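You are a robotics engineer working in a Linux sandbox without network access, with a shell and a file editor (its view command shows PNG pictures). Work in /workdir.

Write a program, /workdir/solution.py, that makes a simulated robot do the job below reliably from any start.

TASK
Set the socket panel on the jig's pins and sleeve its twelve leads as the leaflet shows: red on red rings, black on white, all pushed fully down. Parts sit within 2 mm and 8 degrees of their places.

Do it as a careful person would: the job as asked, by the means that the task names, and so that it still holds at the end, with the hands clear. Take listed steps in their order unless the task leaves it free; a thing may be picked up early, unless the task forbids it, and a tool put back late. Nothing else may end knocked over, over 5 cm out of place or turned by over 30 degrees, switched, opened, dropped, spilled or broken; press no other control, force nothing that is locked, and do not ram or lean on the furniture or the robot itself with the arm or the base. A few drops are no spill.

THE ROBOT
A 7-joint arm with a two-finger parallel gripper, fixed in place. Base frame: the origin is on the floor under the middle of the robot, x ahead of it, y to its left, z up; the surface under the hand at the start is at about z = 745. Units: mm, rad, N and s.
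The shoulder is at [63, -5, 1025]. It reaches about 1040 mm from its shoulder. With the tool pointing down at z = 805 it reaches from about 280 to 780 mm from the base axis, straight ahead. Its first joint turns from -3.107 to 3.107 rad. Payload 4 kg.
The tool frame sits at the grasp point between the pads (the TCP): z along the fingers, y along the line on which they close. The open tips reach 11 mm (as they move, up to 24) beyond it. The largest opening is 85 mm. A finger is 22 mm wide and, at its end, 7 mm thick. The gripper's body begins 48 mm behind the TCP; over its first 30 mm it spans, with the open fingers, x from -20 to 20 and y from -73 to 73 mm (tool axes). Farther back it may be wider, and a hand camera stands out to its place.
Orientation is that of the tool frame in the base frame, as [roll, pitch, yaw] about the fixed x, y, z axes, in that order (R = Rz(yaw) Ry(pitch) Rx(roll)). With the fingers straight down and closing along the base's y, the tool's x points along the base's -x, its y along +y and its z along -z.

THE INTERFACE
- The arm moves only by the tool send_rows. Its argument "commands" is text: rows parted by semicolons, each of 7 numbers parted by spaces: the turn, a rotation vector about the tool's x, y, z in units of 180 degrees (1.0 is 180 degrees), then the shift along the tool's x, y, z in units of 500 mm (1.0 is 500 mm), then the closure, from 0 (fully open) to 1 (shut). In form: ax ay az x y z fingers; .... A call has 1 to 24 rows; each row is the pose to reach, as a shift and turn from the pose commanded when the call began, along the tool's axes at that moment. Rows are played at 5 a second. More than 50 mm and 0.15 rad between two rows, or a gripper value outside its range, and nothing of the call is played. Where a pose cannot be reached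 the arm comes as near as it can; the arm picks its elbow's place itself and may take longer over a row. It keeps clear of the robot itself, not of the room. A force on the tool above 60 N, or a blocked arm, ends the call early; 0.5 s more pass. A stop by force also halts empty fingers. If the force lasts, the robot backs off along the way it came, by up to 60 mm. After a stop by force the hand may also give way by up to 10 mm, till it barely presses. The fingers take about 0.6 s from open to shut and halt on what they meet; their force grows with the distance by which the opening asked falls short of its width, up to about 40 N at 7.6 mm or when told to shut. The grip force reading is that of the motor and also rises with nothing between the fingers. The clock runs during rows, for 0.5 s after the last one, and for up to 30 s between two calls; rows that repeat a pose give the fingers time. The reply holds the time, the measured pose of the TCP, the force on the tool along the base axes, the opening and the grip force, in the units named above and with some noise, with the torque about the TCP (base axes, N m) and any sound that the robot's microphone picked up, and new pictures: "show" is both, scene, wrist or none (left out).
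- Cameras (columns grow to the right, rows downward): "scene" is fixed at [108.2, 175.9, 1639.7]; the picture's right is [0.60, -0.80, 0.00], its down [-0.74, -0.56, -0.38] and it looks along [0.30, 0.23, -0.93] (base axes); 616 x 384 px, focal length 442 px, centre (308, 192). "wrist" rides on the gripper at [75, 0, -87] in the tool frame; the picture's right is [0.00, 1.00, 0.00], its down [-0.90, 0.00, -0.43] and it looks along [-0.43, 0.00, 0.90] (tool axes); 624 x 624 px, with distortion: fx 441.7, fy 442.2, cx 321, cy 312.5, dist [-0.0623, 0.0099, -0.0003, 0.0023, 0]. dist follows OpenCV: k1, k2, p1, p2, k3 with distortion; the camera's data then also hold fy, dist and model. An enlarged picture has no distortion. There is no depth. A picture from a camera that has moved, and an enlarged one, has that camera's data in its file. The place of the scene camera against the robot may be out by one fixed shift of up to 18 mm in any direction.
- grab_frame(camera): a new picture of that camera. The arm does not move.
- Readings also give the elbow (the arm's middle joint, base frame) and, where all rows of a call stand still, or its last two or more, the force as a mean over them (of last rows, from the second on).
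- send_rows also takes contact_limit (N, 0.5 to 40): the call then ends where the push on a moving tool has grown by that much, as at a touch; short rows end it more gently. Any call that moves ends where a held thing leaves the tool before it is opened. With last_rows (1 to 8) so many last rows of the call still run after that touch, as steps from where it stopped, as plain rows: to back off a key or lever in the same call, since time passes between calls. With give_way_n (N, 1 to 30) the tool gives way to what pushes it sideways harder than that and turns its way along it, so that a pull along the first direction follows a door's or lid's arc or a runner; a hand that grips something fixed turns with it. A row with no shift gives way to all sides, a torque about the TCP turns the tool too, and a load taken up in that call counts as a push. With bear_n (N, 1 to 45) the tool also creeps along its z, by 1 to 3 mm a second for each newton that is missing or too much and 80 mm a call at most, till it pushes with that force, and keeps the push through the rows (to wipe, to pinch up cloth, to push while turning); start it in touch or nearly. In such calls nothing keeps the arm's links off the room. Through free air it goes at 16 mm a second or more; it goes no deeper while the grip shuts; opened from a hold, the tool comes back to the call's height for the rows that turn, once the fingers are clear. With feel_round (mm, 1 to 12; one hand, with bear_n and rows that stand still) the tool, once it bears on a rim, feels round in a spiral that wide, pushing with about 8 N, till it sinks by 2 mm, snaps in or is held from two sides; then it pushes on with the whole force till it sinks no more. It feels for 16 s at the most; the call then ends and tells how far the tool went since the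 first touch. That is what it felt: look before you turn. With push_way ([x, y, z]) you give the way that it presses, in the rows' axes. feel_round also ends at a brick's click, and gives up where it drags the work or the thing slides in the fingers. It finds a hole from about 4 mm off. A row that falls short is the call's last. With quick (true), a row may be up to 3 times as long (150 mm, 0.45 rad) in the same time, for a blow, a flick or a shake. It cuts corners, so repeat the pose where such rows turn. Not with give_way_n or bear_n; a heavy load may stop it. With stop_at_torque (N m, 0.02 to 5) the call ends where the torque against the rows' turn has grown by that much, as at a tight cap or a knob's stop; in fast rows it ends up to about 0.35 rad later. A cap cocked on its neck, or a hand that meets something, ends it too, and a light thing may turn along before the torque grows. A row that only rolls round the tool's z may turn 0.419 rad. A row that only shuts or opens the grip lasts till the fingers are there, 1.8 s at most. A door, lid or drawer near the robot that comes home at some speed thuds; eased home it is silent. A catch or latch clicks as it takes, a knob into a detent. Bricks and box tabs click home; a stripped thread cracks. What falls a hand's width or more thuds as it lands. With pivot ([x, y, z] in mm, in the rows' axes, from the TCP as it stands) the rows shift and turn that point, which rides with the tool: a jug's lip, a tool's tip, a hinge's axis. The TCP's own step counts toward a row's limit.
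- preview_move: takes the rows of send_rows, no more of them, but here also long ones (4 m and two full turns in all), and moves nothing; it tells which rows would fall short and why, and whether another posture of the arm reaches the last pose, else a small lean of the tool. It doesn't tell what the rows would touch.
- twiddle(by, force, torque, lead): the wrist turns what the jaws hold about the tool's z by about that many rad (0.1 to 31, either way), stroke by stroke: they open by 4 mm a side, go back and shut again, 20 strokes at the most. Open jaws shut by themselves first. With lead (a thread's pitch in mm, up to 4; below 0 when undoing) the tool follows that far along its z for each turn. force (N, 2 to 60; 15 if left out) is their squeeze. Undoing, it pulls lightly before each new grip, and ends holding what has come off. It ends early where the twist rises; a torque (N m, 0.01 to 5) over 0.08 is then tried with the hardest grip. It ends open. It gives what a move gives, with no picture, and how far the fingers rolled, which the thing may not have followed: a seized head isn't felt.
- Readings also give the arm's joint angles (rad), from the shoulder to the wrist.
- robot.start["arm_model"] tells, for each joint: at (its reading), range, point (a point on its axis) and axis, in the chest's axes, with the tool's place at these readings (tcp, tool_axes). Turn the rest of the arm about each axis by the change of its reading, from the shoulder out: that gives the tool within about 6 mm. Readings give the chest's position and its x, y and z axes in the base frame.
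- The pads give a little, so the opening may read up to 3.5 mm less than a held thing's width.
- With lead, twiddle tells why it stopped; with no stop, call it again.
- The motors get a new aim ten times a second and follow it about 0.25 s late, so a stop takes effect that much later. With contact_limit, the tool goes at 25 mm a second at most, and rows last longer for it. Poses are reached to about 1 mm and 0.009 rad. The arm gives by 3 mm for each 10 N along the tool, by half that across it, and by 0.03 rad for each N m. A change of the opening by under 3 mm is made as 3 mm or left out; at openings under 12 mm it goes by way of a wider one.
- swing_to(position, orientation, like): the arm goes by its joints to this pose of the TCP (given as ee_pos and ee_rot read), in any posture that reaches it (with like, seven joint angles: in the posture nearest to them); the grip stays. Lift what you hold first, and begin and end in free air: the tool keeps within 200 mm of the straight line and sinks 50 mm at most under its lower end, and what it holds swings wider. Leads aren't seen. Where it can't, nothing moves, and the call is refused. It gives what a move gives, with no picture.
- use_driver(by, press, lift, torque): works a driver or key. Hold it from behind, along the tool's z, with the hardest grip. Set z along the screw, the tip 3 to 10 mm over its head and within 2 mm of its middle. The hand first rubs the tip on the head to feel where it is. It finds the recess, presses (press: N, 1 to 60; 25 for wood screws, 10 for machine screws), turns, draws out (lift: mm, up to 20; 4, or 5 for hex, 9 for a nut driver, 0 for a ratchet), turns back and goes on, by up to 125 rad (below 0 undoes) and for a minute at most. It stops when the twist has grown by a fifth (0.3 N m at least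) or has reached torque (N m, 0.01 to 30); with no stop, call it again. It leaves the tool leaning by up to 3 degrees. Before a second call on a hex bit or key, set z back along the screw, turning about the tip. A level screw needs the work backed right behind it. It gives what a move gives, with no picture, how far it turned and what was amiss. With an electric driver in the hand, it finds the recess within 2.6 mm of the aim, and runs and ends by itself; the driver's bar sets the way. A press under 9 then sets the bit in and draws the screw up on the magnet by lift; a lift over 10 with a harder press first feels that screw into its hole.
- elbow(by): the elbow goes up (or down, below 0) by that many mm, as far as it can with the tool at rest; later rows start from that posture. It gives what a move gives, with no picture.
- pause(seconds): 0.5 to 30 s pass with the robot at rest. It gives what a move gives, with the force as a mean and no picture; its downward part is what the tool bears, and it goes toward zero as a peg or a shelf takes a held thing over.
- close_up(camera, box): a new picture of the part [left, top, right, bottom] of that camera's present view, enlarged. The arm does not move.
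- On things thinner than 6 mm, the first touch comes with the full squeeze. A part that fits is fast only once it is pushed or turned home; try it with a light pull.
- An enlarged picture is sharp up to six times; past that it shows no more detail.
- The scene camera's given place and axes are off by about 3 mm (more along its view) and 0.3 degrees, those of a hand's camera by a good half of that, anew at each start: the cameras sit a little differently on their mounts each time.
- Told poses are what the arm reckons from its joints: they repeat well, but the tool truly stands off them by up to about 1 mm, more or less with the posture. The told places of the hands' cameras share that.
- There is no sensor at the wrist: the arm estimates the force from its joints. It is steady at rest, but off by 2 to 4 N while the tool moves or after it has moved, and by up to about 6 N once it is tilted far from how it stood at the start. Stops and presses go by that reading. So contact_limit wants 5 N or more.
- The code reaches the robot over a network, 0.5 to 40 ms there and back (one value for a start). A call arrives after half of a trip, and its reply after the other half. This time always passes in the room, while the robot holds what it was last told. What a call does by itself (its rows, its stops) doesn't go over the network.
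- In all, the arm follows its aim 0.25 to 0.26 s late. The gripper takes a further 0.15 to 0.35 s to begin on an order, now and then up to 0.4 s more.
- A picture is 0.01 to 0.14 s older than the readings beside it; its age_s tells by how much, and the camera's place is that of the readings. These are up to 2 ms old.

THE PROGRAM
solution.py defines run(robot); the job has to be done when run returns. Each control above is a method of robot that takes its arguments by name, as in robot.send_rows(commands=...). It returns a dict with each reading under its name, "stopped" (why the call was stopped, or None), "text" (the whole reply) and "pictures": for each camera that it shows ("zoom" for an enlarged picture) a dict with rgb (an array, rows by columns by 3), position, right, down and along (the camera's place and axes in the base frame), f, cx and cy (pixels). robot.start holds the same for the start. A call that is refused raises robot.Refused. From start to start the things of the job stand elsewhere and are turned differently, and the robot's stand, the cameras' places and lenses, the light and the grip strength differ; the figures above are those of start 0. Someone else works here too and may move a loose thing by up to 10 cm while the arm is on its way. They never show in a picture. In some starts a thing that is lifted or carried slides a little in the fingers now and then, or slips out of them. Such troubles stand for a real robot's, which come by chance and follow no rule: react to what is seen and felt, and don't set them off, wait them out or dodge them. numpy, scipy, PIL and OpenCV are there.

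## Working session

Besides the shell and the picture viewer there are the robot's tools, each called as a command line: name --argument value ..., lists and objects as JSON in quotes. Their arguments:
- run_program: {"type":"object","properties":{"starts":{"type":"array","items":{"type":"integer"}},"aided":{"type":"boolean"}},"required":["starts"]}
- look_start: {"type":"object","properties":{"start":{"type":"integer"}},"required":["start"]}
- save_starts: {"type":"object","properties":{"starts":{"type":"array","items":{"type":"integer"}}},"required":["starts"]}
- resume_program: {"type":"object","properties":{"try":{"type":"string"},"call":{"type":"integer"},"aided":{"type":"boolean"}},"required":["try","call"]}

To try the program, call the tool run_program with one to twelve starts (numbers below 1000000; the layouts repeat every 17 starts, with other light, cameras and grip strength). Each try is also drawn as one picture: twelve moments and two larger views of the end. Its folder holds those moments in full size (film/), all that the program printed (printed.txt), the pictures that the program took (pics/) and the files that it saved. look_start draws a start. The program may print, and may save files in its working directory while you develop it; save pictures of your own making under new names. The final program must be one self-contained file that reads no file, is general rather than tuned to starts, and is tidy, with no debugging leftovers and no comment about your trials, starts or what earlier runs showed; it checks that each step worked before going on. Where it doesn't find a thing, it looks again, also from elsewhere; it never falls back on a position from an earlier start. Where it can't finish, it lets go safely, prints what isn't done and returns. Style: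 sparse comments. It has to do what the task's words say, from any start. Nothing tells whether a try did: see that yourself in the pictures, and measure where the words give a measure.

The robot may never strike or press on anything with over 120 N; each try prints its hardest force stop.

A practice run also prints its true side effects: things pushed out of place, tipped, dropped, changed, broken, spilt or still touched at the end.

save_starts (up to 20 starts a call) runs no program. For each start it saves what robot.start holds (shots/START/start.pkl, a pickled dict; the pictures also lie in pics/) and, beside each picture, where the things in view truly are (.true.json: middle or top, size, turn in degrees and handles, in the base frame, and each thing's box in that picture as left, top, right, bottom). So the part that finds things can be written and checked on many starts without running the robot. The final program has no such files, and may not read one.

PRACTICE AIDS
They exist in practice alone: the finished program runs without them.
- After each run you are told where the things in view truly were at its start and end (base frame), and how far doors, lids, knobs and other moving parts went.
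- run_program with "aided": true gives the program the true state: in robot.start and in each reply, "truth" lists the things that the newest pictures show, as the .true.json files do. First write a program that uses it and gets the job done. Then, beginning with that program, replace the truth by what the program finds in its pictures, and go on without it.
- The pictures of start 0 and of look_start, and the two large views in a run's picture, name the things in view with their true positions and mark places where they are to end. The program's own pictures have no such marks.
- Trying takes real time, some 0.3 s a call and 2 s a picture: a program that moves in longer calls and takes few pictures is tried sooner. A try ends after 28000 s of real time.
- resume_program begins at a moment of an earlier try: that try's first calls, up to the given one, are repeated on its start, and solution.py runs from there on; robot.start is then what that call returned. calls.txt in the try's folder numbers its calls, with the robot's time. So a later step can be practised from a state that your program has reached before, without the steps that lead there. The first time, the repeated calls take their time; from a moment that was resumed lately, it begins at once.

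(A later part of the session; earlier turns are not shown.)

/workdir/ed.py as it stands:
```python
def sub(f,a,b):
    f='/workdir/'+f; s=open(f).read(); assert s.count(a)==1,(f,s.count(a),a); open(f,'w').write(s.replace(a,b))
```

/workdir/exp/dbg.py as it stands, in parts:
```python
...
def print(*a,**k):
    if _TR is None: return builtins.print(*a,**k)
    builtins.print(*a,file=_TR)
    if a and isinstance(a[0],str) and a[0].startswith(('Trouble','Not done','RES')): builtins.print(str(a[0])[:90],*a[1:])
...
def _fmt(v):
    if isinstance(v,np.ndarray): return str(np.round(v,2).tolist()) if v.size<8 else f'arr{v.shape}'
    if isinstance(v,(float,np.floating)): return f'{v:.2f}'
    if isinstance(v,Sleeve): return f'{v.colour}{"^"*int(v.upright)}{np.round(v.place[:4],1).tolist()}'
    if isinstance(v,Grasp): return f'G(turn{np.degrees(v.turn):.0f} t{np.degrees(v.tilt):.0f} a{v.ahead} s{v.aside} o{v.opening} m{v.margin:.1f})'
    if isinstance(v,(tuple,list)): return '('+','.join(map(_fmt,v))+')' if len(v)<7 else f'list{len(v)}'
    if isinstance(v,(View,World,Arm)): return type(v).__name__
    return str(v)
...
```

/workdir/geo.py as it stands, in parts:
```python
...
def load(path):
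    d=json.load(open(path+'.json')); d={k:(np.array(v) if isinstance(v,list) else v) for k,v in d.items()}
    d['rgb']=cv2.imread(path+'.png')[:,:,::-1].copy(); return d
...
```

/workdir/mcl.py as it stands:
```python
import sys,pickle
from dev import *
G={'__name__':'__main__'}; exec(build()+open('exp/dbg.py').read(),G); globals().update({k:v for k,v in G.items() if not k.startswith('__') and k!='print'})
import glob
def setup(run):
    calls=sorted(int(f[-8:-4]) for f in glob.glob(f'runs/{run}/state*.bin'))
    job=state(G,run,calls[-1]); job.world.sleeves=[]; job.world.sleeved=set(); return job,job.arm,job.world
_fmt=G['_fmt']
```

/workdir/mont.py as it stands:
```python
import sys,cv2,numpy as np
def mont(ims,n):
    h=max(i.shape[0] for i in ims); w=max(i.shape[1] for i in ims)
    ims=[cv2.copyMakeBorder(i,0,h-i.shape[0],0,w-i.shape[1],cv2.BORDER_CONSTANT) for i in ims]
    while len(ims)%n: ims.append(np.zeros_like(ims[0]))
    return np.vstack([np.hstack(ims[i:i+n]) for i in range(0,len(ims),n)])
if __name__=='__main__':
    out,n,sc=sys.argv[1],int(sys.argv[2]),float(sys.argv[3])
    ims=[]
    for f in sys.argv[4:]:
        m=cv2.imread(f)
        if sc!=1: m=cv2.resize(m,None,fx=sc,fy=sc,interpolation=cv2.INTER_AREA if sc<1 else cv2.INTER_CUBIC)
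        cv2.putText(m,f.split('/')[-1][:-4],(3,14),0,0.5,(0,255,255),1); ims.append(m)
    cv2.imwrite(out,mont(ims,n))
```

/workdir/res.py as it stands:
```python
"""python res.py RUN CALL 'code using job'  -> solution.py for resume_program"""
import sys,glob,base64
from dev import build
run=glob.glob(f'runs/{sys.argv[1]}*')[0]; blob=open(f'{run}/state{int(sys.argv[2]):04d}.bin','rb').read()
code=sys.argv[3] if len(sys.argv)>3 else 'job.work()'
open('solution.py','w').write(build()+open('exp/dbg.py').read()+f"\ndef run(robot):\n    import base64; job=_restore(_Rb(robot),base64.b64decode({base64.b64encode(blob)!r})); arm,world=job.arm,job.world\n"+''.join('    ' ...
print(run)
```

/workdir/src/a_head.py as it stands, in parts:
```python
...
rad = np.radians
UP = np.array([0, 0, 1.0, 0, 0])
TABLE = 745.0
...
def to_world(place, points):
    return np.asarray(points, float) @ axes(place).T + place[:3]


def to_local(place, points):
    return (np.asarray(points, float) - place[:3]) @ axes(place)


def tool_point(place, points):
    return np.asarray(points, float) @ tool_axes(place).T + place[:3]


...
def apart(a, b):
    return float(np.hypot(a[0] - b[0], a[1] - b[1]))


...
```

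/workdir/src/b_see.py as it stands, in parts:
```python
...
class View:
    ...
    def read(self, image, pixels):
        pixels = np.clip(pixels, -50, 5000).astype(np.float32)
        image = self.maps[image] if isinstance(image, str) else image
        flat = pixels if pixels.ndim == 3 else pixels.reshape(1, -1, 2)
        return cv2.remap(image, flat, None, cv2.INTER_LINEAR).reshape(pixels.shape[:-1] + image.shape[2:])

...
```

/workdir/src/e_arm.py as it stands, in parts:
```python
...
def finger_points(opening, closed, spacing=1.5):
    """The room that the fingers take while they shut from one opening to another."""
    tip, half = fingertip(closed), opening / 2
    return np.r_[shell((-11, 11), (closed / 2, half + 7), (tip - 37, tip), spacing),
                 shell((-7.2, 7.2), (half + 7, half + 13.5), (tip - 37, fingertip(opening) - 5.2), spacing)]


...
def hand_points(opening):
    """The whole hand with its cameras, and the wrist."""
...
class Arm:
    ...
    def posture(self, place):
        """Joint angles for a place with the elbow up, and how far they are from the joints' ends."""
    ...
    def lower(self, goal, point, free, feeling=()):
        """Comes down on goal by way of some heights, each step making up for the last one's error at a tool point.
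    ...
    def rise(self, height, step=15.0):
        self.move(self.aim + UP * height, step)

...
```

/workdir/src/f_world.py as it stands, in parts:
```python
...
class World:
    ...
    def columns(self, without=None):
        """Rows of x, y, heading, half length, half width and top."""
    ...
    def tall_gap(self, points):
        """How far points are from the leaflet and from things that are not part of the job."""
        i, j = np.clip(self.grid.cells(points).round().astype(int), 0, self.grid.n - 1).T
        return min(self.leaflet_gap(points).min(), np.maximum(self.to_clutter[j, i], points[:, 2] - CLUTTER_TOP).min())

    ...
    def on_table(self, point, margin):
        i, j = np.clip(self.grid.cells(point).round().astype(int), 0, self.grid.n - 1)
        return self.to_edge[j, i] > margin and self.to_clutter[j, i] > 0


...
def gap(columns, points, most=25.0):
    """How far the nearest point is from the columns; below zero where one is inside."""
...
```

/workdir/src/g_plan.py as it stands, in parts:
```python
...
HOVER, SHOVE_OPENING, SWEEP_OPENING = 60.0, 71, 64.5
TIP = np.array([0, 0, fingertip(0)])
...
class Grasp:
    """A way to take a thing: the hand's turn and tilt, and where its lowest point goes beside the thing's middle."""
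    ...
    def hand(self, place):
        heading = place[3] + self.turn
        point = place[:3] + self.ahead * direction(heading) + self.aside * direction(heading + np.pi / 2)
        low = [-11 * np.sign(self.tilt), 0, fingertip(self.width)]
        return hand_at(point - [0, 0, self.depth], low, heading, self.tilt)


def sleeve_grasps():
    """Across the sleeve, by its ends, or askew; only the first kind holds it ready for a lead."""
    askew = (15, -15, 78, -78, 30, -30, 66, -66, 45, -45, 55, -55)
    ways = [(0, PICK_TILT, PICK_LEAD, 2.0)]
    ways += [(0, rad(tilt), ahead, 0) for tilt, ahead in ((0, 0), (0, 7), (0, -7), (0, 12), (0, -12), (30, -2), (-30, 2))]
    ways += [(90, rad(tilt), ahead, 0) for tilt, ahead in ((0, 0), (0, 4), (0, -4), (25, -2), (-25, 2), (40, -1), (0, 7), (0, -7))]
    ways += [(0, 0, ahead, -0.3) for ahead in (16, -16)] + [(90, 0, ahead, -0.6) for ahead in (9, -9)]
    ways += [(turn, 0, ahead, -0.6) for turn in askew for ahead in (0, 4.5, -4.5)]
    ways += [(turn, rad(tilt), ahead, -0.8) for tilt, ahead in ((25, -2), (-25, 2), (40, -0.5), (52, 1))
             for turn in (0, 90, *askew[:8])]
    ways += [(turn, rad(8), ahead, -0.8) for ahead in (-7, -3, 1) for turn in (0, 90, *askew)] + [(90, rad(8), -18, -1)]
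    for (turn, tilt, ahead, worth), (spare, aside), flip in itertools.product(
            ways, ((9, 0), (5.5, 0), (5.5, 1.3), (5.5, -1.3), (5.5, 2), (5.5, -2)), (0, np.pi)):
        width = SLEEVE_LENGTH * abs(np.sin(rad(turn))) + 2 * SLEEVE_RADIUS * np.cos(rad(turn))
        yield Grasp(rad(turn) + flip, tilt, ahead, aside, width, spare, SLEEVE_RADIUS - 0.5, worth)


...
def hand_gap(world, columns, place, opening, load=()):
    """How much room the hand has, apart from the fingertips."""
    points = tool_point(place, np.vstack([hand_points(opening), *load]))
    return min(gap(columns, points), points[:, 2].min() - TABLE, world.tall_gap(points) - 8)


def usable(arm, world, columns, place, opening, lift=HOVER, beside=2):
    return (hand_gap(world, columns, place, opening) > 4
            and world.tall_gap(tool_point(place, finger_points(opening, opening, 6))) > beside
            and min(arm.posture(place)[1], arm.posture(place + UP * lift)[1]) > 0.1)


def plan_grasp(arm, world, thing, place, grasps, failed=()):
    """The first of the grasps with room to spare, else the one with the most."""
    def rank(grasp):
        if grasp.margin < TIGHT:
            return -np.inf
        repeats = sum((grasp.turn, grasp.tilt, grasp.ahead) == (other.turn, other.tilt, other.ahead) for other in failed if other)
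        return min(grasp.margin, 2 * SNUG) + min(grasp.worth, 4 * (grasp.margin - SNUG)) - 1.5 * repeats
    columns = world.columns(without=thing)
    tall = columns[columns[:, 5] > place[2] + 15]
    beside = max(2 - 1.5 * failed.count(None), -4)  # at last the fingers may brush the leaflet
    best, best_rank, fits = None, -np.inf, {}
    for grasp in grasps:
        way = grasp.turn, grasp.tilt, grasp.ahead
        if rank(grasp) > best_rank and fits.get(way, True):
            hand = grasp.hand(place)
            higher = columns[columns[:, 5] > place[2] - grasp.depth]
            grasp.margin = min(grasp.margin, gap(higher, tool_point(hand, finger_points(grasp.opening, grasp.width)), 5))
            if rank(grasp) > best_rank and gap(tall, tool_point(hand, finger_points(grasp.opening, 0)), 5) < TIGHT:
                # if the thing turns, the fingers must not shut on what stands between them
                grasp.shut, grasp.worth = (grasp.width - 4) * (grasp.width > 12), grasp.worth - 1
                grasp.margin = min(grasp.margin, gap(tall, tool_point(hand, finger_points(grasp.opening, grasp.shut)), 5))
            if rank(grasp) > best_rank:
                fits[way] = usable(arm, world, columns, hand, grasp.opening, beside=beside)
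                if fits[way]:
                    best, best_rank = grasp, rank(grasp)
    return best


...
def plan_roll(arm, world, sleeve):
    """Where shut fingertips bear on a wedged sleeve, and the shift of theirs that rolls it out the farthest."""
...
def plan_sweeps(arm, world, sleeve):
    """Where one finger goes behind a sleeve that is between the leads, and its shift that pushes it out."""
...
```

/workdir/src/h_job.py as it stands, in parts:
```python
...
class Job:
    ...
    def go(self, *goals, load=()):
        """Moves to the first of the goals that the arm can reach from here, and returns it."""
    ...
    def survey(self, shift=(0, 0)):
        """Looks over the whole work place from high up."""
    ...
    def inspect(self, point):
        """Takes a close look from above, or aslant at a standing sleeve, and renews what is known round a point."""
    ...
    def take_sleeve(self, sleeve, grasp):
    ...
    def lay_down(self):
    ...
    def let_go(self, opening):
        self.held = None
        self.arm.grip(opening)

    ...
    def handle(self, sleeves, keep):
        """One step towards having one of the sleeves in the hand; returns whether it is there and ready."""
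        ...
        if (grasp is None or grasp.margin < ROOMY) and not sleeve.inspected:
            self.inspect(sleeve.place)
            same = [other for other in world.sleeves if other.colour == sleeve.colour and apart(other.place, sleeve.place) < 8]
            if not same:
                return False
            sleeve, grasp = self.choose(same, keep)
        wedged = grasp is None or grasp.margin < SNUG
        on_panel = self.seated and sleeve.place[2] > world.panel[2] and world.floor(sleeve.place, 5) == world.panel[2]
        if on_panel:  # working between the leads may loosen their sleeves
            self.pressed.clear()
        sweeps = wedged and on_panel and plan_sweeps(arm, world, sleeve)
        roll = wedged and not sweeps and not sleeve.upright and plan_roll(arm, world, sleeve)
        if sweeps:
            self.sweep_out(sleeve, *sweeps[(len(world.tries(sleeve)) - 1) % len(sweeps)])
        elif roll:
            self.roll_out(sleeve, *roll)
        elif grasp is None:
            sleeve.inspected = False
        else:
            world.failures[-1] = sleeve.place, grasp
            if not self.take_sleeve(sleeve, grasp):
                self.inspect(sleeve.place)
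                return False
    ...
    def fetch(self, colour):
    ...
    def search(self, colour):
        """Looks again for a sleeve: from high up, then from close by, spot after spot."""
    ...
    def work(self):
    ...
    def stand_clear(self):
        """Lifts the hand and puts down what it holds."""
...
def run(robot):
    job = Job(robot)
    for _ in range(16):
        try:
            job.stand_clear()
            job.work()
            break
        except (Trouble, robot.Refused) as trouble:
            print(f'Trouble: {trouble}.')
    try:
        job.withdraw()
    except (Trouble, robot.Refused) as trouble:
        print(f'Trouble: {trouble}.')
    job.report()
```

```bash
cd /workdir && R=runs/063_start314; ls $R/pics | grep png | sort -n | awk -F_ '$1>490 && $1<680' | tr '\n' ' '; sed -n 450,468p $R/calls.txt | tr '\n' ';'; python mont.py /tmp/m.png 3 0.7 $R/fit085.jpg $R/fit086.jpg $(ls $R/pics/*wrist.png | sort -t/ -k4 -n | awk -F/ '{split($4,a,"_"); if (a[1]>600) print}' | head -1)
```

```text
498_zoom.png 503_zoom.png 518_wrist.png 523_zoom.png 545_zoom.png 556_zoom.png 557_zoom.png 566_zoom.png 571_zoom.png 592_zoom.png 603_zoom.png 604_zoom.png 612_zoom.png 617_wrist.png 620_wrist.png 624_wrist.png 627_wrist.png 630_wrist.png 633_wrist.png 636_wrist.png 639_wrist.png 642_wrist.png 645_wrist.png 648_wrist.png 651_wrist.png 654_wrist.png 657_wrist.png 660_wrist.png 663_wrist.png 666_wrist.png 670_wrist.png 673_wrist.png 676_wrist.png 679_wrist.png 450 731.7 s preview_move;451 736.8 s send_rows;452 740.5 s send_rows;453 742.0 s send_rows;454 742.0 s close_up;455 744.7 s send_rows;456 746.0 s send_rows;457 747.7 s send_rows;458 749.1 s send_rows;459 751.2 s send_rows;460 752.4 s send_rows;461 754.1 s send_rows;462 755.6 s send_rows;463 757.4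 s send_rows;464 757.4 s preview_move;465 762.3 s send_rows;466 763.1 s send_rows;467 764.8 s send_rows;468 764.8 s grab_frame;
```

View /tmp/m.png

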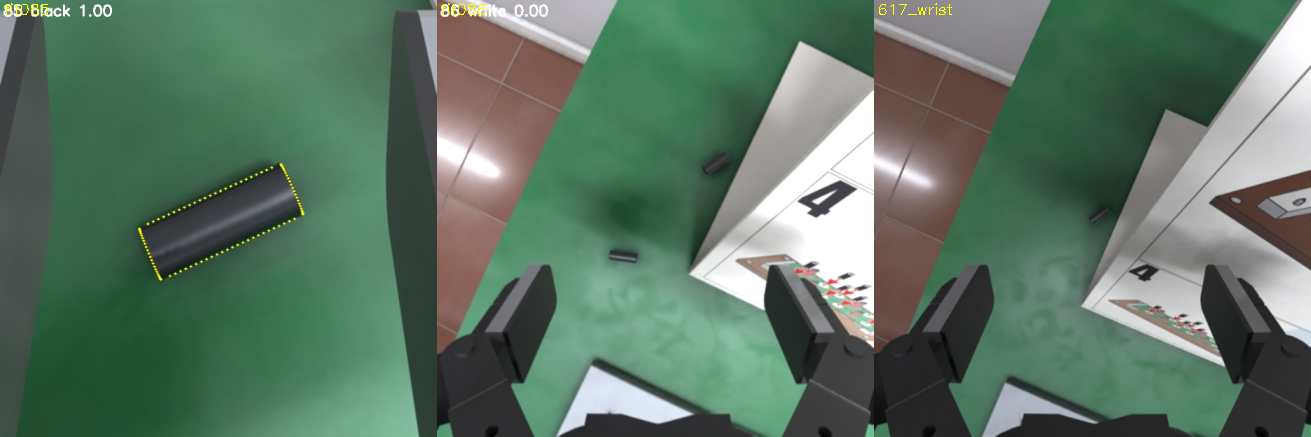

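```bash
cd /workdir && cat > gstat.py <<'E'
import glob,re,collections
st=collections.defaultdict(lambda:[0,0,0,0])
for f in glob.glob('runs/0[3-6]*/trace.txt'):
    L=open(f).read().split('\n'); 
    for i,l in enumerate(L):
        m=re.search(r'\] take_sleeve (\w+)(\^?)\[.*?\] G\(turn(-?\d+) t(-?\d+) a(\S+) s(\S+) o(\S+) m',l)
        if not m or m[2]: continue
        low=None;res=None
        for k in L[i+1:i+14]:
            if 'lower ->' in k: low=k
            if 'take_sleeve ->' in k: res=k; break
            if k.startswith('['): break
        if res is None or low is None: continue
        h=float(low.split('h ')[1].split()[0]); 
        t=int(m[3])%180; t=min(t,180-t)
        key=(t,int(m[4]),abs(float(m[5])) if m[4]=='0' else float(m[5]))
        st[key][0]+=1
        if 'True' in res: st[key][1]+=1
        elif h>0.8 or 'False' in low: st[key][2]+=1
        else: st[key][3]+=1
print('turn,tilt,ahead: tried, ok, blocked, missed')
for k in sorted(st): print(k,st[k])
E
python gstat.py
```

```text
turn,tilt,ahead: tried, ok, blocked, missed
(0, -30, 2.0) [2, 0, 2, 0]
(0, -30, 6.5) [597, 583, 9, 5]
(0, 0, 0.0) [16, 14, 2, 0]
(0, 0, 7.0) [25, 21, 4, 0]
(0, 0, 12.0) [27, 22, 4, 1]
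(0, 0, 16.0) [13, 13, 0, 0]
(0, 30, -2.0) [5, 2, 3, 0]
(30, 0, 0.0) [2, 2, 0, 0]
(45, 8, 1.0) [1, 1, 0, 0]
(55, 0, 4.5) [2, 2, 0, 0]
(55, 8, 1.0) [5, 3, 0, 2]
(66, 0, 4.5) [4, 4, 0, 0]
(66, 8, -3.0) [1, 1, 0, 0]
(66, 8, 1.0) [3, 1, 0, 2]
(66, 40, -0.5) [2, 1, 0, 1]
(66, 52, 1.0) [1, 1, 0, 0]
(78, 0, 4.5) [2, 2, 0, 0]
(78, 8, 1.0) [3, 2, 0, 1]
(78, 25, -2.0) [1, 1, 0, 0]
(90, -25, 2.0) [1, 1, 0, 0]
(90, 0, 0.0) [18, 16, 2, 0]
(90, 0, 4.0) [13, 10, 3, 0]
(90, 0, 7.0) [15, 15, 0, 0]
(90, 0, 9.0) [7, 7, 0, 0]
(90, 8, 1.0) [6, 0, 0, 6]
(90, 25, -2.0) [18, 15, 2, 1]
(90, 40, -1.0) [2, 2, 0, 0]
```

View /workdir/runs/063_start314/pics/617_wrist.png

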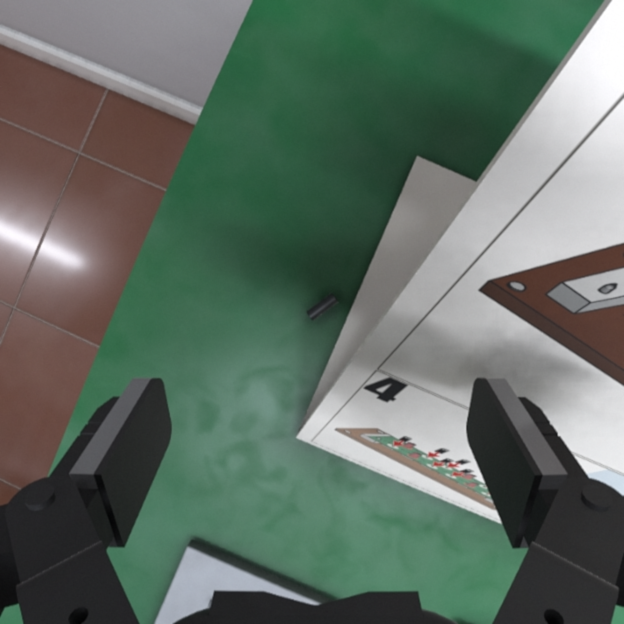

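```bash
cd /workdir && cat > lf.py <<'E'
from mcl import *
from mcl import G
job,arm,world=setup('063_start314')
for place in (np.array([318.8,759.5,748.5,2.41,0]),np.array([368.1,782.8,748.5,0.26,0])):
    print('leaflet',world.leaflet,'local',to_local(world.leaflet,place[:3]),'reach',apart(place,arm.shoulder))
    cols=world.columns()
    res=[]
    for turn in range(0,360,6):
      for tilt,ahead in ((-30,2),(-25,2),(-15,3),(0,0),(15,-3),(25,-2),(32,-1.5),(40,-1),(46,0),(52,1),(60,1.5)):
        width=20*abs(np.sin(rad(turn)))+7*abs(np.cos(rad(turn)))
        g=Grasp(rad(turn),rad(tilt),ahead,0,width,7,3.0)
        h=g.hand(place)
        p=min(arm.posture(h)[1],arm.posture(h+UP*60)[1])
        if p<0: continue
        hp=tool_point(h,hand_points(g.opening))
        a=min(gap(cols,hp),hp[:,2].min()-TABLE); b=world.tall_gap(hp); f=world.tall_gap(tool_point(h,finger_points(g.opening,g.opening,6)))
        res.append((turn,tilt,a,b,f,p))
    for t in sorted({r[0] for r in res}):
        r=max((r for r in res if r[0]==t),key=lambda r:min(r[3],20)+100*min(r[5]-0.1,0)+min(r[2]-4,0)*5)
        if r[3]>-12: print(r[0],r[1],'cols %.1f leaf %.1f fing %.1f post %.2f'%r[2:])
E
python lf.py
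```

```text
leaflet [473.13 566.68 745.    -0.78   0.  ] local [-245.32   28.58    3.5 ] reach 802.2556014139135
60 -30 cols 25.0 leaf 9.7 fing 5.9 post 0.13
66 -30 cols 25.0 leaf 7.2 fing 5.7 post 0.31
72 -30 cols 25.0 leaf 5.8 fing 5.8 post 0.43
78 -30 cols 25.0 leaf 5.0 fing 6.4 post 0.47
84 -30 cols 25.0 leaf 4.7 fing 7.4 post 0.49
90 -30 cols 25.0 leaf 4.3 fing 7.5 post 0.51
96 -30 cols 25.0 leaf 2.3 fing 5.7 post 0.46
102 -30 cols 25.0 leaf -1.6 fing 4.3 post 0.42
108 -30 cols 25.0 leaf -7.0 fing 3.3 post 0.43
234 46 cols 25.0 leaf 20.2 fing 7.9 post 0.25
240 60 cols 17.5 leaf 19.9 fing 8.3 post 0.27
246 60 cols 17.5 leaf 18.0 fing 7.6 post 0.28
252 60 cols 17.5 leaf 14.9 fing 7.2 post 0.30
258 60 cols 10.7 leaf 12.7 fing 7.2 post 0.33
264 60 cols 10.9 leaf 10.4 fing 7.7 post 0.37
270 60 cols 11.6 leaf 8.1 fing 7.2 post 0.41
276 60 cols 10.6 leaf 5.2 fing 4.6 post 0.41
282 60 cols 11.1 leaf 1.9 fing 2.5 post 0.43
288 46 cols 25.0 leaf -0.6 fing 0.9 post 0.31
294 52 cols 21.9 leaf -2.8 fing -1.0 post 0.29
300 60 cols 16.2 leaf -6.0 fing -3.4 post 0.36
306 60 cols 17.5 leaf -11.0 fing -4.0 post 0.47
leaflet [473.13 566.68 745.    -0.78   0.  ] local [-226.65   79.82    3.5 ] reach 841.1202589404204
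0 60 cols 17.2 leaf 4.0 fing -4.1 post 0.18
6 60 cols 17.3 leaf -2.1 fing -5.5 post 0.34
12 60 cols 17.3 leaf -5.9 fing -6.6 post 0.37
18 60 cols 17.3 leaf -10.9 fing -7.5 post 0.39
```

```bash
cd /workdir && ls shots | head -30 | tr '\n' ' '; ls shots/0 shots/0/pics 2>/dev/null; python - <<'E'
import json,glob,numpy as np
f=sorted(glob.glob('shots/0/**/*.true.json',recursive=True))[0]
d=json.load(open(f)); print(type(d)); print(json.dumps(d)[:700])
E
```

```text
0 1 10 100 101 102 103 104 105 106 107 108 109 11 110 111 112 113 114 115 116 12 13 14 15 16 2 23 25 3 shots/0:
pics
start.pkl

shots/0/pics:
000_scene.json
000_scene.png
000_scene.true.json
000_wrist.json
000_wrist.png
000_wrist.true.json
<class 'dict'>
{"time_s": 0.0, "things": [{"name": "twelve-up socket panel", "centre": [390.0, 318.0, 763.0], "size": [180.0, 50.0, 35.0], "yaw": -44.0, "tilt": 0, "foot_top_z": [745.0, 780.0], "box": [295, 201, 382, 236]}, {"name": "long black sleeve", "centre": [447.0, 572.0, 749.0], "size": [7.0, 7.0, 20.0], "yaw": 55.0, "tilt": 90, "foot_top_z": [745.0, 752.0]}, {"name": "long black sleeve", "centre": [442.0, 500.0, 748.0], "size": [7.0, 7.0, 20.0], "yaw": 141.0, "tilt": 90, "foot_top_z": [744.0, 753.0]}, {"name": "long black sleeve", "centre": [586.0, 421.0, 749.0], "size": [7.0, 7.0, 20.0], "yaw": -177.0, "tilt": 90, "foot_top_z": [745.0, 752.0]}, {"name": "long black sleeve", "centre": [530.0, 227.0
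```

```bash
cd /workdir && cat > lay.py <<'E'
import json,glob,numpy as np
def layouts():
    L={}
    for d in glob.glob('shots/*'):
        s=int(d.split('/')[1]); e=L.setdefault(s%17,dict(sleeves={},leaflet=None))
        for f in glob.glob(d+'/pics/*.true.json'):
            for t in json.load(open(f))['things']:
                if 'sleeve' in t['name']: e['sleeves'][tuple(t['centre'][:2])]=t
                if t['name']=='leaflet': e['leaflet']=t
    return L
if __name__=='__main__':
  for k,e in sorted(layouts().items()):
    l=e['leaflet']; P=np.array(list(e['sleeves']))
    if l is None: print(k,len(P),'no leaflet','maxr',np.hypot(*P.T).max().round()); continue
    a=np.radians(l['yaw']); loc=(P-l['centre'][:2])@np.array([[np.cos(a),-np.sin(a)],[np.sin(a),np.cos(a)]])+[0,96.5]
    g=np.maximum(np.abs(loc[:,0])-210,-loc[:,1])
    print(k,len(P),l['size'],'maxr',np.hypot(*P.T).max().round(),[(loc[i].round().tolist(),int(np.hypot(*P[i]))) for i in np.argsort(g) if g[i]<60])
E
python lay.py
```

```text
0 12 [420.0, 193.0, 265.0] maxr 726.0 [([-91.0, -31.0], 725), ([22.0, -31.0], 720), ([114.0, -40.0], 721)]
1 12 [420.0, 193.0, 265.0] maxr 763.0 [([-191.0, -29.0], 728), ([-247.0, -1.0], 762)]
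2 12 [420.0, 193.0, 265.0] maxr 726.0 [([58.0, -31.0], 682), ([-187.0, -54.0], 679), ([-130.0, -55.0], 665)]
3 11 no leaflet maxr 779.0
4 12 no leaflet maxr 775.0
5 12 no leaflet maxr 748.0
6 12 no leaflet maxr 797.0
7 12 [420.0, 193.0, 265.0] maxr 678.0 []
8 12 no leaflet maxr 824.0
9 13 [420.0, 193.0, 265.0] maxr 793.0 [([-213.0, -30.0], 695), ([-175.0, -30.0], 688), ([-68.0, -35.0], 673), ([-144.0, -40.0], 673), ([159.0, -44.0], 699), ([-254.0, -11.0], 723)]
10 12 no leaflet maxr 817.0
11 12 no leaflet maxr 814.0
12 12 [420.0, 193.0, 265.0] maxr 768.0 [([-187.0, -41.0], 736), ([195.0, -58.0], 768)]
13 12 [420.0, 193.0, 265.0] maxr 747.0 [([99.0, -42.0], 724)]
14 12 no leaflet maxr 790.0
15 12 no leaflet maxr 801.0
16 12 no leaflet maxr 784.0
```

```bash
cd /workdir && python - <<'E'
from ed import sub
sub('src/g_plan.py','''    ways += [(turn, rad(tilt), ahead, -0.8) for tilt, ahead in ((25, -2), (-25, 2), (40, -0.5), (52, 1))
             for turn in (0, 90, *askew[:8])]
    ways += [(turn, rad(8), ahead, -0.8) for ahead in (-7, -3, 1) for turn in (0, 90, *askew)] + [(90, rad(8), -18, -1)]
''','''    steep = (25, -2), (-25, 2), (40, -0.5), (52, 1), (60, 1.5)
    ways += [(turn, rad(tilt), ahead, -0.3) for turn in (0, 90) for tilt, ahead in steep]
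    ways += [(turn, rad(8), ahead, -0.8) for ahead in (-7, -3, 1) for turn in (0, 90, *askew) if ahead < 0 or abs(turn) < 40]
    ways += [(90, rad(8), -18, -1)]
    ways += [(turn, rad(tilt), ahead, -1.1 - 0.1 * i) for i, turn in enumerate(askew[:8]) for tilt, ahead in steep]
''')
sub('src/g_plan.py','''def usable(arm, world, columns, place, opening, lift=HOVER, beside=2):
    return (hand_gap(world, columns, place, opening) > 4
            and world.tall_gap(tool_point(place, finger_points(opening, opening, 6))) > beside
            and min(arm.posture(place)[1], arm.posture(place + UP * lift)[1]) > 0.1)
''','''def usable(arm, world, columns, place, opening, lift=HOVER, beside=(12, 2)):
    """Whether the arm gets to a place, with so much room beside tall things for the hand and for the fingers."""
    hand, fingers = (tool_point(place, points) for points in (hand_points(opening), finger_points(opening, opening, 6)))
    return (world.tall_gap(hand) > beside[0] and world.tall_gap(fingers) > beside[1]
            and min(gap(columns, hand), hand[:, 2].min() - TABLE) > 4
            and min(arm.posture(place)[1], arm.posture(place + UP * lift)[1]) > 0.1)
''')
sub('src/g_plan.py','''    beside = max(2 - 1.5 * failed.count(None), -4)  # at last the fingers may brush the leaflet
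''','''    beside = np.maximum(np.subtract((5, 2), 1.5 * failed.count(None)), (1, -6))  # at last the fingers may brush the leaflet
''')
sub('src/g_plan.py','''                if fits[way]:
                    best, best_rank = grasp, rank(grasp)
''','''                if fits[way] and not usable(arm, world, columns, hand, grasp.opening):
                    grasp.worth = min(grasp.worth, 0) - 0.4
                if fits[way] and rank(grasp) > best_rank:
                    best, best_rank = grasp, rank(grasp)
''')
E
cat > lf.py <<'E'
from mcl import *
from mcl import G
from collections import Counter
job,arm,world=setup('063_start314')
for place in (np.array([318.8,759.5,748.5,2.41,0]),np.array([368.1,782.8,748.5,0.26,0])):
    for n in (0,1,3,6):
        t=time.time(); print(n,G['_fmt'](plan_grasp(arm,world,None,place,sleeve_grasps(),[None]*n)),round(time.time()-t,1))
rng=np.random.default_rng(0); C=Counter(); t0=time.time()
W=[setup(r) for r in ('063_start312','063_start313','063_start314','063_start315','063_start316','063_start317','051_start306','051_start307','051_start308','051_start309','051_start310','051_start311')]
while time.time()-t0<400:
    job,arm,w=W[rng.integers(len(W))]
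    side=rng.random()<0.6
    loc=[rng.choice([-1,1])*rng.uniform(243,280),rng.uniform(-30,120),3.5] if side else [rng.uniform(-240,240),rng.uniform(-40,-28),3.5]
    place=np.r_[to_world(w.leaflet,loc),rng.uniform(0,np.pi),0]
    if np.hypot(*place[:2])>830 or not w.on_table(place,20) or gap(w.columns(),place[None,:3])<20: continue
    for n in (0,2,6):
        g=plan_grasp(arm,w,None,place,sleeve_grasps(),[None]*n)
        if g: break
    kind='none' if g is None else 'square' if round(np.degrees(g.turn))%90==0 else 'askew-steep' if abs(g.tilt)>0.2 else 'askew'
    C[side,kind,n]+=1
    if kind in('none','askew-steep'): print(kind,n,np.round(loc[:2]),round(np.hypot(*place[:2])),round(np.degrees(place[3]-w.leaflet[3]))%180,G['_fmt'](g))
print(sorted(C.items()))
E
timeout 570 python lf.py | tail -60
```

```text
askew-steep 0 [-265.   22.] 816 34 G(turn195 t40 a-0.5 s0 o20.9 m4.5)
askew-steep 0 [-251.   37.] 826 132 G(turn-78 t40 a-0.5 s0 o30.0 m4.5)
askew-steep 0 [-243.   73.] 802 23 G(turn195 t40 a-0.5 s0 o20.9 m4.5)
askew-steep 0 [-276.   22.] 830 42 G(turn210 t40 a-0.5 s0 o25.1 m4.5)
askew-steep 0 [260.  38.] 816 52 G(turn258 t-25 a2 s0 o30.0 m4.5)
askew-steep 0 [-259.   98.] 829 97 G(turn-30 t60 a1.5 s0 o25.1 m4.5)
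askew-steep 0 [256.  43.] 824 171 G(turn-30 t40 a-0.5 s0 o25.1 m4.5)
askew-steep 0 [-261.   23.] 816 43 G(turn195 t40 a-0.5 s0 o20.9 m4.5)
askew-steep 0 [256.  45.] 804 161 G(turn165 t-25 a2 s0 o20.9 m4.5)
askew-steep 0 [263.  49.] 824 66 G(turn78 t40 a-0.5 s0 o30.0 m4.5)
askew-steep 0 [244.  59.] 829 175 G(turn-66 t52 a1 s0 o30.1 m4.5)
askew-steep 0 [258.  52.] 828 156 G(turn-30 t25 a-2 s0 o25.1 m4.5)
askew-steep 0 [-275.   33.] 829 134 G(turn-78 t40 a-0.5 s0 o30.0 m4.5)
askew-steep 0 [-269.   57.] 786 94 G(turn-15 t52 a1 s0 o20.9 m4.5)
askew-steep 0 [-264.   36.] 799 29 G(turn195 t25 a-2 s0 o20.9 m4.5)
askew-steep 0 [-272.   57.] 812 100 G(turn-15 t60 a1.5 s0 o20.9 m4.5)
askew-steep 0 [-278.   61.] 826 29 G(turn195 t40 a-0.5 s0 o20.9 m4.5)
askew-steep 0 [-269.   13.] 808 44 G(turn195 t25 a-2 s0 o20.9 m4.5)
askew-steep 0 [-260.   54.] 816 118 G(turn-78 t40 a-0.5 s0 o30.0 m4.5)
askew-steep 0 [258.  26.] 804 153 G(turn-15 t25 a-2 s0 o20.9 m4.5)
askew-steep 0 [-248.   70.] 800 179 G(turn246 t60 a1.5 s0 o30.1 m4.5)
askew-steep 0 [-269.   30.] 824 28 G(turn258 t60 a1.5 s0 o26.5 m2.8)
askew-steep 0 [-251.   73.] 803 109 G(turn-66 t40 a-0.5 s0 o30.1 m4.5)
askew-steep 0 [-257.   49.] 800 24 G(turn30 t-25 a2 s0 o25.1 m4.5)
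askew-steep 0 [271.  35.] 800 159 G(turn-15 t40 a-0.5 s0 o20.9 m4.5)
askew-steep 0 [-277.   28.] 825 129 G(turn-78 t52 a1 s0 o30.0 m4.5)
askew-steep 0 [243.  56.] 812 64 G(turn258 t-25 a2 s0 o30.0 m4.5)
askew-steep 0 [247.  32.] 805 159 G(turn150 t-25 a2 s0 o25.1 m4.5)
askew-steep 0 [-260.   75.] 808 86 G(turn-15 t60 a1.5 s0 o20.9 m4.5)
askew-steep 0 [-260.   25.] 826 123 G(turn-15 t40 a-0.5 s0 o20.9 m4.5)
askew-steep 0 [-249.   69.] 816 1 G(turn246 t60 a1.5 s0 o30.1 m4.5)
askew-steep 0 [275.  34.] 821 152 G(turn-15 t25 a-2 s0 o20.9 m4.5)
askew-steep 0 [259.  49.] 824 170 G(turn150 t-25 a2 s0 o25.1 m4.5)
askew-steep 0 [-253.   76.] 824 82 G(turn-15 t52 a1 s0 o20.9 m4.5)
askew-steep 0 [-246.   63.] 809 19 G(turn210 t40 a-0.5 s0 o25.1 m4.5)
askew-steep 0 [-246.   84.] 813 72 G(turn-15 t52 a1 s0 o20.9 m4.5)
askew-steep 0 [253.  39.] 814 58 G(turn78 t40 a-0.5 s0 o30.0 m4.5)
none 6 [-261.   88.] 820 10 None
askew-steep 0 [278.  51.] 830 157 G(turn-15 t40 a-0.5 s0 o20.9 m4.5)
askew-steep 0 [244.  31.] 803 70 G(turn15 t40 a-0.5 s0 o20.9 m4.5)
askew-steep 0 [-268.   64.] 798 12 G(turn210 t40 a-0.5 s0 o25.1 m4.5)
askew-steep 0 [-275.  101.] 830 17 G(turn210 t40 a-0.5 s0 o25.1 m4.5)
askew-steep 0 [264.  55.] 816 79 G(turn15 t60 a1.5 s0 o20.9 m4.5)
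askew-steep 0 [-261.   66.] 799 21 G(turn210 t40 a-0.5 s0 o25.1 m4.5)
askew-steep 0 [-251.   59.] 790 125 G(turn102 t-25 a2 s0 o30.0 m4.5)
askew-steep 0 [271.  38.] 803 152 G(turn-15 t25 a-2 s0 o20.9 m4.5)
askew-steep 0 [-264.   98.] 826 164 G(turn258 t52 a1 s0 o30.0 m4.5)
askew-steep 0 [-265.   91.] 819 4 G(turn246 t60 a1.5 s0 o30.1 m4.5)
askew-steep 0 [-278.   47.] 804 128 G(turn-78 t40 a-0.5 s0 o30.0 m4.5)
askew-steep 0 [243.  33.] 811 62 G(turn258 t-25 a2 s0 o30.0 m4.5)
askew-steep 0 [-252.   32.] 782 17 G(turn30 t-25 a2 s0 o25.1 m4.5)
askew-steep 0 [-253.   37.] 769 10 G(turn30 t-25 a2 s0 o25.1 m4.5)
askew-steep 0 [-246.   36.] 823 39 G(turn195 t40 a-0.5 s0 o20.9 m4.5)
askew-steep 0 [-263.   66.] 829 115 G(turn-66 t40 a-0.5 s0 o30.1 m4.5)
askew-steep 0 [-252.   69.] 817 98 G(turn-30 t60 a1.5 s0 o25.1 m4.5)
askew-steep 0 [278.  49.] 816 56 G(turn78 t25 a-2 s0 o30.0 m4.5)
askew-steep 0 [-268.   68.] 797 176 G(turn258 t60 a1.5 s0 o30.0 m4.5)
askew-steep 0 [-244.   54.] 814 172 G(turn258 t52 a1 s0 o30.0 m4.5)
askew-steep 0 [-272.   47.] 811 29 G(turn195 t25 a-2 s0 o20.9 m4.5)
[((False, 'askew', 0), 2), ((False, 'square', 0), 4703), ((True, 'askew', 0), 4), ((True, 'askew-steep', 0), 404), ((True, 'askew-steep', 2), 2), ((True, 'askew-steep', 6), 1), ((True, 'none', 6), 7), ((True, 'square', 0), 2760)]
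```

```bash
cd /workdir && python lf.py 2>/dev/null | head -0 & 
cd /workdir && cat > exp/steep.txt <<'E'
job.lay_down(); spot=world.sleeves[-1].place
def near(p):
    job.inspect(p); L=[s for s in world.sleeves if s.colour=="black" and s.inspected and s.place[2]<TABLE+11]
    if not L:
        L=[s for s in world.sleeves if s.colour=="black"]
        if not L: job.search("black"); L=[s for s in world.sleeves if s.colour=="black"]
    return min(L,key=lambda s:apart(s.place,p))
for turn,(tilt,ahead) in itertools.product((66,78,30,15,-66,-78,-30,90),((25,-2),(-25,2),(40,-0.5),(52,1),(60,1.5))):
  try:
    s=near(spot); spot=s.place
    width=20*abs(np.sin(rad(turn)))+7*np.cos(rad(turn))
    g=plan_grasp(arm,world,s,s.place,[Grasp(rad(turn)+f,rad(tilt),ahead,0,width,9,3.0) for f in (0,np.pi)])
    if g is None:
        job.handle([s],False); spot=world.sleeves[-1].place; builtins.print("RES",turn,tilt,"n/a"); continue
    if job.take_sleeve(s,g):
        builtins.print("RES",turn,tilt,"ok",arm.width); job.lay_down(); spot=world.sleeves[-1].place
    else:
        t=near(spot); builtins.print("RES",turn,tilt,"MISS moved",round(apart(t.place,spot))); spot=t.place
  except Trouble as e:
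    builtins.print("RES",turn,tilt,str(e)[:50]); job.stand_clear()
job.stand_clear()
E
pkill -f lf.py; python res.py 051_start309 426 "$(cat exp/steep.txt)"
```

```text
runs/051_start309
```

resume_program --try "051_start309" --call 426

```text
start 309: the program ran to its end; ended at 2197 s after 939 calls; force stops 1, the hardest at 60 N; side effects: none; picture: runs/064_start309/film.png
truly, at the start (base frame, mm): twelve-up socket panel middle [382.0, 601.0, 763.0], turned 129.0 degrees; long black sleeve middle [246.0, 687.0, 749.0], turned 29.0 degrees; long black sleeve middle [350.0, 340.0, 749.0], turned -84.0 degrees; long black sleeve middle [269.0, 427.0, 748.0], turned 162.0 degrees; long black sleeve middle [273.0, 352.0, 749.0], turned -172.0 degrees; long black sleeve middle [297.0, 488.0, 758.0], turned 33.0 degrees; long black sleeve middle [209.0, 448.0, 749.0], turned -37.0 degrees; long black sleeve middle [363.0, 301.0, 749.0], turned 5.0 degrees; long black sleeve middle [486.0, 538.0, 749.0], turned -30.0 degrees; long red sleeve middle [756.0, 189.0, 749.0], turned -162.0 degrees; long red sleeve middle [530.0, 480.0, 749.0], turned 113.0 degrees; long red sleeve middle [663.0, 381.0, 749.0], turned -95.0 degrees; long red sleeve middle [361.0, 250.0, 749.0], turned 7.0 degrees
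truly, at the end (base frame, mm): twelve-up socket panel middle [461.0, 411.0, 779.0], turned -45.0 degrees; long black sleeve middle [407.0, 448.0, 784.0], turned -46.0 degrees; long black sleeve middle [498.0, 356.0, 784.0], turned -93.0 degrees; long black sleeve middle [461.0, 430.0, 784.0], turned -74.0 degrees; long black sleeve middle [462.0, 393.0, 784.0], turned -45.0 degrees; long black sleeve middle [443.0, 411.0, 784.0], turned 141.0 degrees; long black sleeve middle [443.0, 448.0, 784.0], turned -40.0 degrees; long black sleeve middle [498.0, 393.0, 784.0], turned 132.0 degrees; long black sleeve middle [402.0, 352.0, 748.0], turned 174.0 degrees; long red sleeve middle [480.0, 411.0, 783.0], turned -45.0 degrees; long red sleeve middle [425.0, 467.0, 783.0], turned -45.0 degrees; long red sleeve middle [480.0, 375.0, 783.0], turned 134.0 degrees; long red sleeve middle [425.0, 430.0, 783.0], turned -45.0 degrees; leaflet middle [550.0, 655.0, 878.0], turned -46.0 degrees
RES 66 25 ok 20.7
RES 66 -25 ok 20.7
RES 66 40 ok 20.7
RES 66 52 ok 20.7
RES 66 60 n/a
RES 78 25 ok 20.7
RES 78 -25 ok 20.7
RES 78 40 n/a
RES 78 52 ok 20.7
RES 78 60 n/a
RES 30 25 ok 6.7
RES 30 -25 ok 6.7
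RES 30 40 ok 6.7
RES 30 52 ok 6.7
RES 30 60 n/a
RES 15 25 ok 6.7
RES 15 -25 ok 6.7
RES 15 40 ok 6.7
RES 15 52 ok 6.7
RES 15 60 n/a
RES -66 25 ok 20.7
RES -66 -25 ok 20.7
RES -66 40 MISS moved 9
RES -66 52 ok 20.7
RES -66 60 there is no way for the arm
RES -78 25 ok 20.7
RES -78 -25 ok 20.7
RES -78 40 ok 20.7
RES -78 52 ok 20.7
RES -78 60 n/a
RES -30 25 the arm was stopped: stopped in row 1: the force o
RES -30 -25 the arm was stopped: stopped in row 6: the held th
RES -30 40 ok 7.0
RES -30 52 ok 6.7
RES -30 60 n/a
RES 90 25 ok 20.0
RES 90 -25 ok 20.0
RES 90 40 ok 20.0
RES 90 52 n/a
RES 90 60 n/a
```

```bash
cd /workdir && T=runs/064_start309/trace.txt; n=$(grep -n "STOP" $T | head -1 | cut -d: -f1); sed -n "$((n-22)),$((n+30))p" $T | grep -v "fit.* white\|fit.* ring" | cut -c1-190; grep -n "PREVIEW" $T | head -8 | cut -c1-220
```

```text
 lower -> h -0.43 True off -0.08 -0.68 w 20.7
[1743s #1108] inspect [402.09, 330.66, 748.5, 1.39, 0.0]
   q [-0.26, 1.27, -1.54, 1.67, 0.96, 1.21, 0.83] planned [0.43, 0.64, -0.0, 1.7, -0.54, 0.95, 2.09]
[1753s #1113] take_sleeve black[404.2, 331.7, 748.5, 1.4] G(turn0 t-30 a6.5 s0 o16.0 m4.5)
 [1761s #1116] sight black[404.2, 331.7, 748.5, 1.4]
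    fit90 black 0.94 [404.79, 332.21, 748.5, 1.4, 0.0] moved [-0.01, -0.02, 0.0, 0.0, 0.0]
   sight -> [404.79, 332.21, 748.5, 1.4, 0.0] w 15.5
 lower -> h -1.24 True off 0.19 -0.02 w 15.5
  take_sleeve -> True w 6.7
[1774s #1125] lay_down
 lower -> h -1.04 True off 0.00 -0.27 w 6.7
[1784s #1132] inspect [402.09, 350.66, 748.5, 1.39, 0.0]
   q [-0.2, 1.25, -1.5, 1.63, 0.92, 1.19, 0.87] planned [0.47, 0.66, -0.0, 1.65, -0.53, 0.97, 2.07]
[1790s #1136] take_sleeve black[401.0, 349.7, 748.5, 1.4] G(turn-30 t25 a-2 s0 o25.1 m4.5)
   q [0.27, 0.65, -0.72, 2.12, 1.5, 0.39, -1.34] planned [1.33, 0.65, 0.78, 2.14, -1.52, 0.47, 1.48]
 [1798s #1139] sight black[401.0, 349.7, 748.5, 1.4]
    fit93 black 0.89 [399.91, 348.77, 748.5, 1.37, 0.0] moved [0.0, 0.02, 0.0, 0.0, 0.0]
   sight -> [399.91, 348.77, 748.5, 1.37, 0.0] w 25.2
 lower -> h -1.06 True off 0.42 -0.31 w 25.2
   STOP send_rows stopped in row 1: the force on the tool passed its limit at 60 N (the readings are from after the stop); the commanded pose is now the measured one
[1809s #1147] stand_clear
[1811s #1148] inspect [401.04, 349.7, 748.5, 1.37, 0.0]
   q [-0.2, 1.22, -1.46, 1.63, 0.87, 1.15, 0.91] planned [0.47, 0.66, -0.0, 1.66, -0.53, 0.97, 2.07]
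[1818s #1152] take_sleeve black[400.1, 348.6, 748.5, 0.8] G(turn-30 t-25 a2 s0 o25.1 m4.5)
 [1827s #1156] sight black[400.1, 348.6, 748.5, 0.8]
    fit96 black 0.78 [401.43, 348.31, 748.5, 0.83, 0.0] moved [-0.0, -0.0, 0.0, 0.0, 0.0]
   sight -> [401.43, 348.31, 748.5, 0.83, 0.0] w 25.2
 lower -> h -1.46 True off 0.28 -0.40 w 25.2
   STOP send_rows stopped in row 6: the held thing left the tool; the commanded pose is now the measured one
[1840s #1165] stand_clear
[1843s #1167] inspect [400.09, 348.61, 748.5, 0.82, 0.0]
   q [-0.2, 1.2, -1.44, 1.63, 0.85, 1.14, 0.92] planned [0.47, 0.66, 0.0, 1.66, -0.53, 0.97, 2.07]
[1852s #1172] take_sleeve black[347.9, 330.4, 748.5, 0.8] G(turn-30 t40 a-0.5 s0 o25.1 m4.5)
 [1862s #1176] sight black[347.9, 330.4, 748.5, 0.8]
    fit99 black 1.00 [346.82, 328.46, 748.5, 0.78, 0.0] moved [-0.01, -0.01, 0.0, -0.0, 0.0]
   sight -> [346.82, 328.46, 748.5, 0.78, 0.0] w 24.8
 lower -> h -1.51 True off -0.15 0.23 w 24.8
  take_sleeve -> True w 7.0
[1875s #1185] lay_down
 lower -> h -0.51 True off 0.11 0.70 w 7.0
[1890s #1192] inspect [402.09, 350.66, 748.5, 0.77, 0.0]
   q [-0.19, 1.22, -1.47, 1.62, 0.89, 1.17, 0.9] planned [0.47, 0.66, -0.0, 1.65, -0.53, 0.97, 2.07]
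[1899s #1197] take_sleeve black[403.0, 353.6, 748.5, 0.7] G(turn-30 t52 a1 s0 o25.1 m4.5)
 [1909s #1201] sight black[403.0, 353.6, 748.5, 0.7]
288:   PREVIEW  13: joint 6, 7 at its end (1 is at the shoulder); short by 2.0 mm and 0.262 rad; another posture of the arm r [ 0.    0.82 -0.79  1.63  0.15  0.88  1.5 ]
289:   PREVIEW  13: joint 6, 7 at its end (1 is at the shoulder); short by 2.0 mm and 0.262 rad; another posture of the arm r [ 0.    0.82 -0.79  1.63  0.15  0.88  1.5 ]
290:   PREVIEW  13: joint 6, 7 at its end (1 is at the shoulder); short by 2.0 mm and 0.367 rad; another posture of the arm r [ 0.    0.82 -0.79  1.63  0.15  0.88  1.5 ]
291:   PREVIEW  12: joint 7 at its end (1 is at the shoulder); short by 0.0 mm and 0.244 rad; another posture of the arm reac [ 0.    0.82 -0.79  1.63  0.15  0.88  1.5 ]
292:   PREVIEW  13: joint 6, 7 at its end (1 is at the shoulder); short by 2.0 mm and 0.122 rad; another posture of the arm r [ 0.    0.82 -0.79  1.63  0.15  0.88  1.5 ]
293:   PREVIEW  13: joint 6, 7 at its end (1 is at the shoulder); short by 2.0 mm and 0.262 rad; another posture of the arm r [ 0.29  0.69 -0.27  1.64 -0.33  0.91  1.9 ]
294:   PREVIEW  13: joint 6, 7 at its end (1 is at the shoulder); short by 2.0 mm and 0.262 rad; another posture of the arm r [ 0.29  0.69 -0.27  1.64 -0.33  0.91  1.9 ]
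295:   PREVIEW  13: joint 6, 7 at its end (1 is at the shoulder); short by 2.0 mm and 0.367 rad; another posture of the arm r [ 0.29  0.69 -0.27  1.64 -0.33  0.91  1.9 ]
```

```bash
cd /workdir && python - <<'E'
from ed import sub
sub('src/g_plan.py','''    askew = (15, -15, 78, -78, 30, -30, 66, -66, 45, -45, 55, -55)''','''    askew = (15, -15, 78, -78, 66, -66, 30, -30, 45, -45, 55, -55)''')
sub('src/g_plan.py','''    steep = (25, -2), (-25, 2), (40, -0.5), (52, 1), (60, 1.5)''','''    steep = (40, -0.5), (52, 1), (25, -2), (-25, 2), (60, 1.5)''')
sub('src/h_job.py','''        if on_panel:  # working between the leads may loosen their sleeves
            self.pressed.clear()
        sweeps = wedged and on_panel and plan_sweeps(arm, world, sleeve)
        roll = wedged and not sweeps and not sleeve.upright and plan_roll(arm, world, sleeve)
''','''        sweeps = wedged and on_panel and plan_sweeps(arm, world, sleeve)
        roll = wedged and not sweeps and not sleeve.upright and plan_roll(arm, world, sleeve)
        if on_panel and (sweeps or roll or grasp):  # working between the leads may loosen their sleeves
            self.pressed.clear()
''')
sub('src/h_job.py','''    job = Job(robot)
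    for _ in range(16):
        try:
            job.stand_clear()
            job.work()
            break
        except (Trouble, robot.Refused) as trouble:
            print(f'Trouble: {trouble}.')
''','''    job, setbacks = Job(robot), []
    while setbacks.count(len(job.world.sleeved)) < 7:
        try:
            job.stand_clear()
            job.work()
            break
        except (Trouble, robot.Refused) as trouble:
            print(f'Trouble: {trouble}.')
            setbacks.append(len(job.world.sleeved))
''')
E
cat > exp/foot.txt <<'E'
for loc,h in (((120,-5),0),((-40,-4.5),0.1),((20,-8),0.5),((-228,60),1.0),((-150,-11),1.5),((226,30),0.3)):
  try:
    place=np.r_[to_world(world.leaflet,[*loc,3.5]),world.leaflet[3]+h,0]
    g=plan_grasp(arm,world,None,place,(x for x in sleeve_grasps() if round(np.degrees(x.turn))%90==0),[None]*6)
    if g is None: builtins.print("RES",loc,"n/a"); continue
    if job.held: job.lay_down()
    for _ in range(4):
        s=min(world.sleeves,key=lambda s:apart(s.place,to_world(world.jig,[0,-90,0]))); job.inspect(s.place); s=min((t for t in world.sleeves if t.colour=="black"),key=lambda t:apart(t.place,s.place))
        k=plan_grasp(arm,world,s,s.place,[Grasp(g.turn+f,g.tilt,g.ahead,0,g.width,9,3.0) for f in (0,np.pi)])
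        if k and job.take_sleeve(s,k): break
        world.jig[3]+=0; s.place=s.place.copy(); job.handle([s],True); job.held[0].place[3]+=0.8; job.lay_down()
    job.go(g.hand(place)+UP*40); r=arm.lower(g.hand(place),TIP,(20,7),(-7,)); arm.rise(0.5); job.let_go(round(arm.width)+9); arm.rise(HOVER)
    t0=arm.reply["time"]; job.survey(); job.fetch("black")
    builtins.print("RES",loc,_fmt(g),"laid",round(r[0],1),"fetched in",round(arm.reply["time"]-t0))
  except Trouble as e:
    builtins.print("RES",loc,str(e)[:50]); job.stand_clear()
    if "taken" in str(e) or "found" in str(e): break
job.stand_clear()
E
python res.py 051_start309 426 "$(cat exp/foot.txt)"
```

```text
runs/051_start309
```

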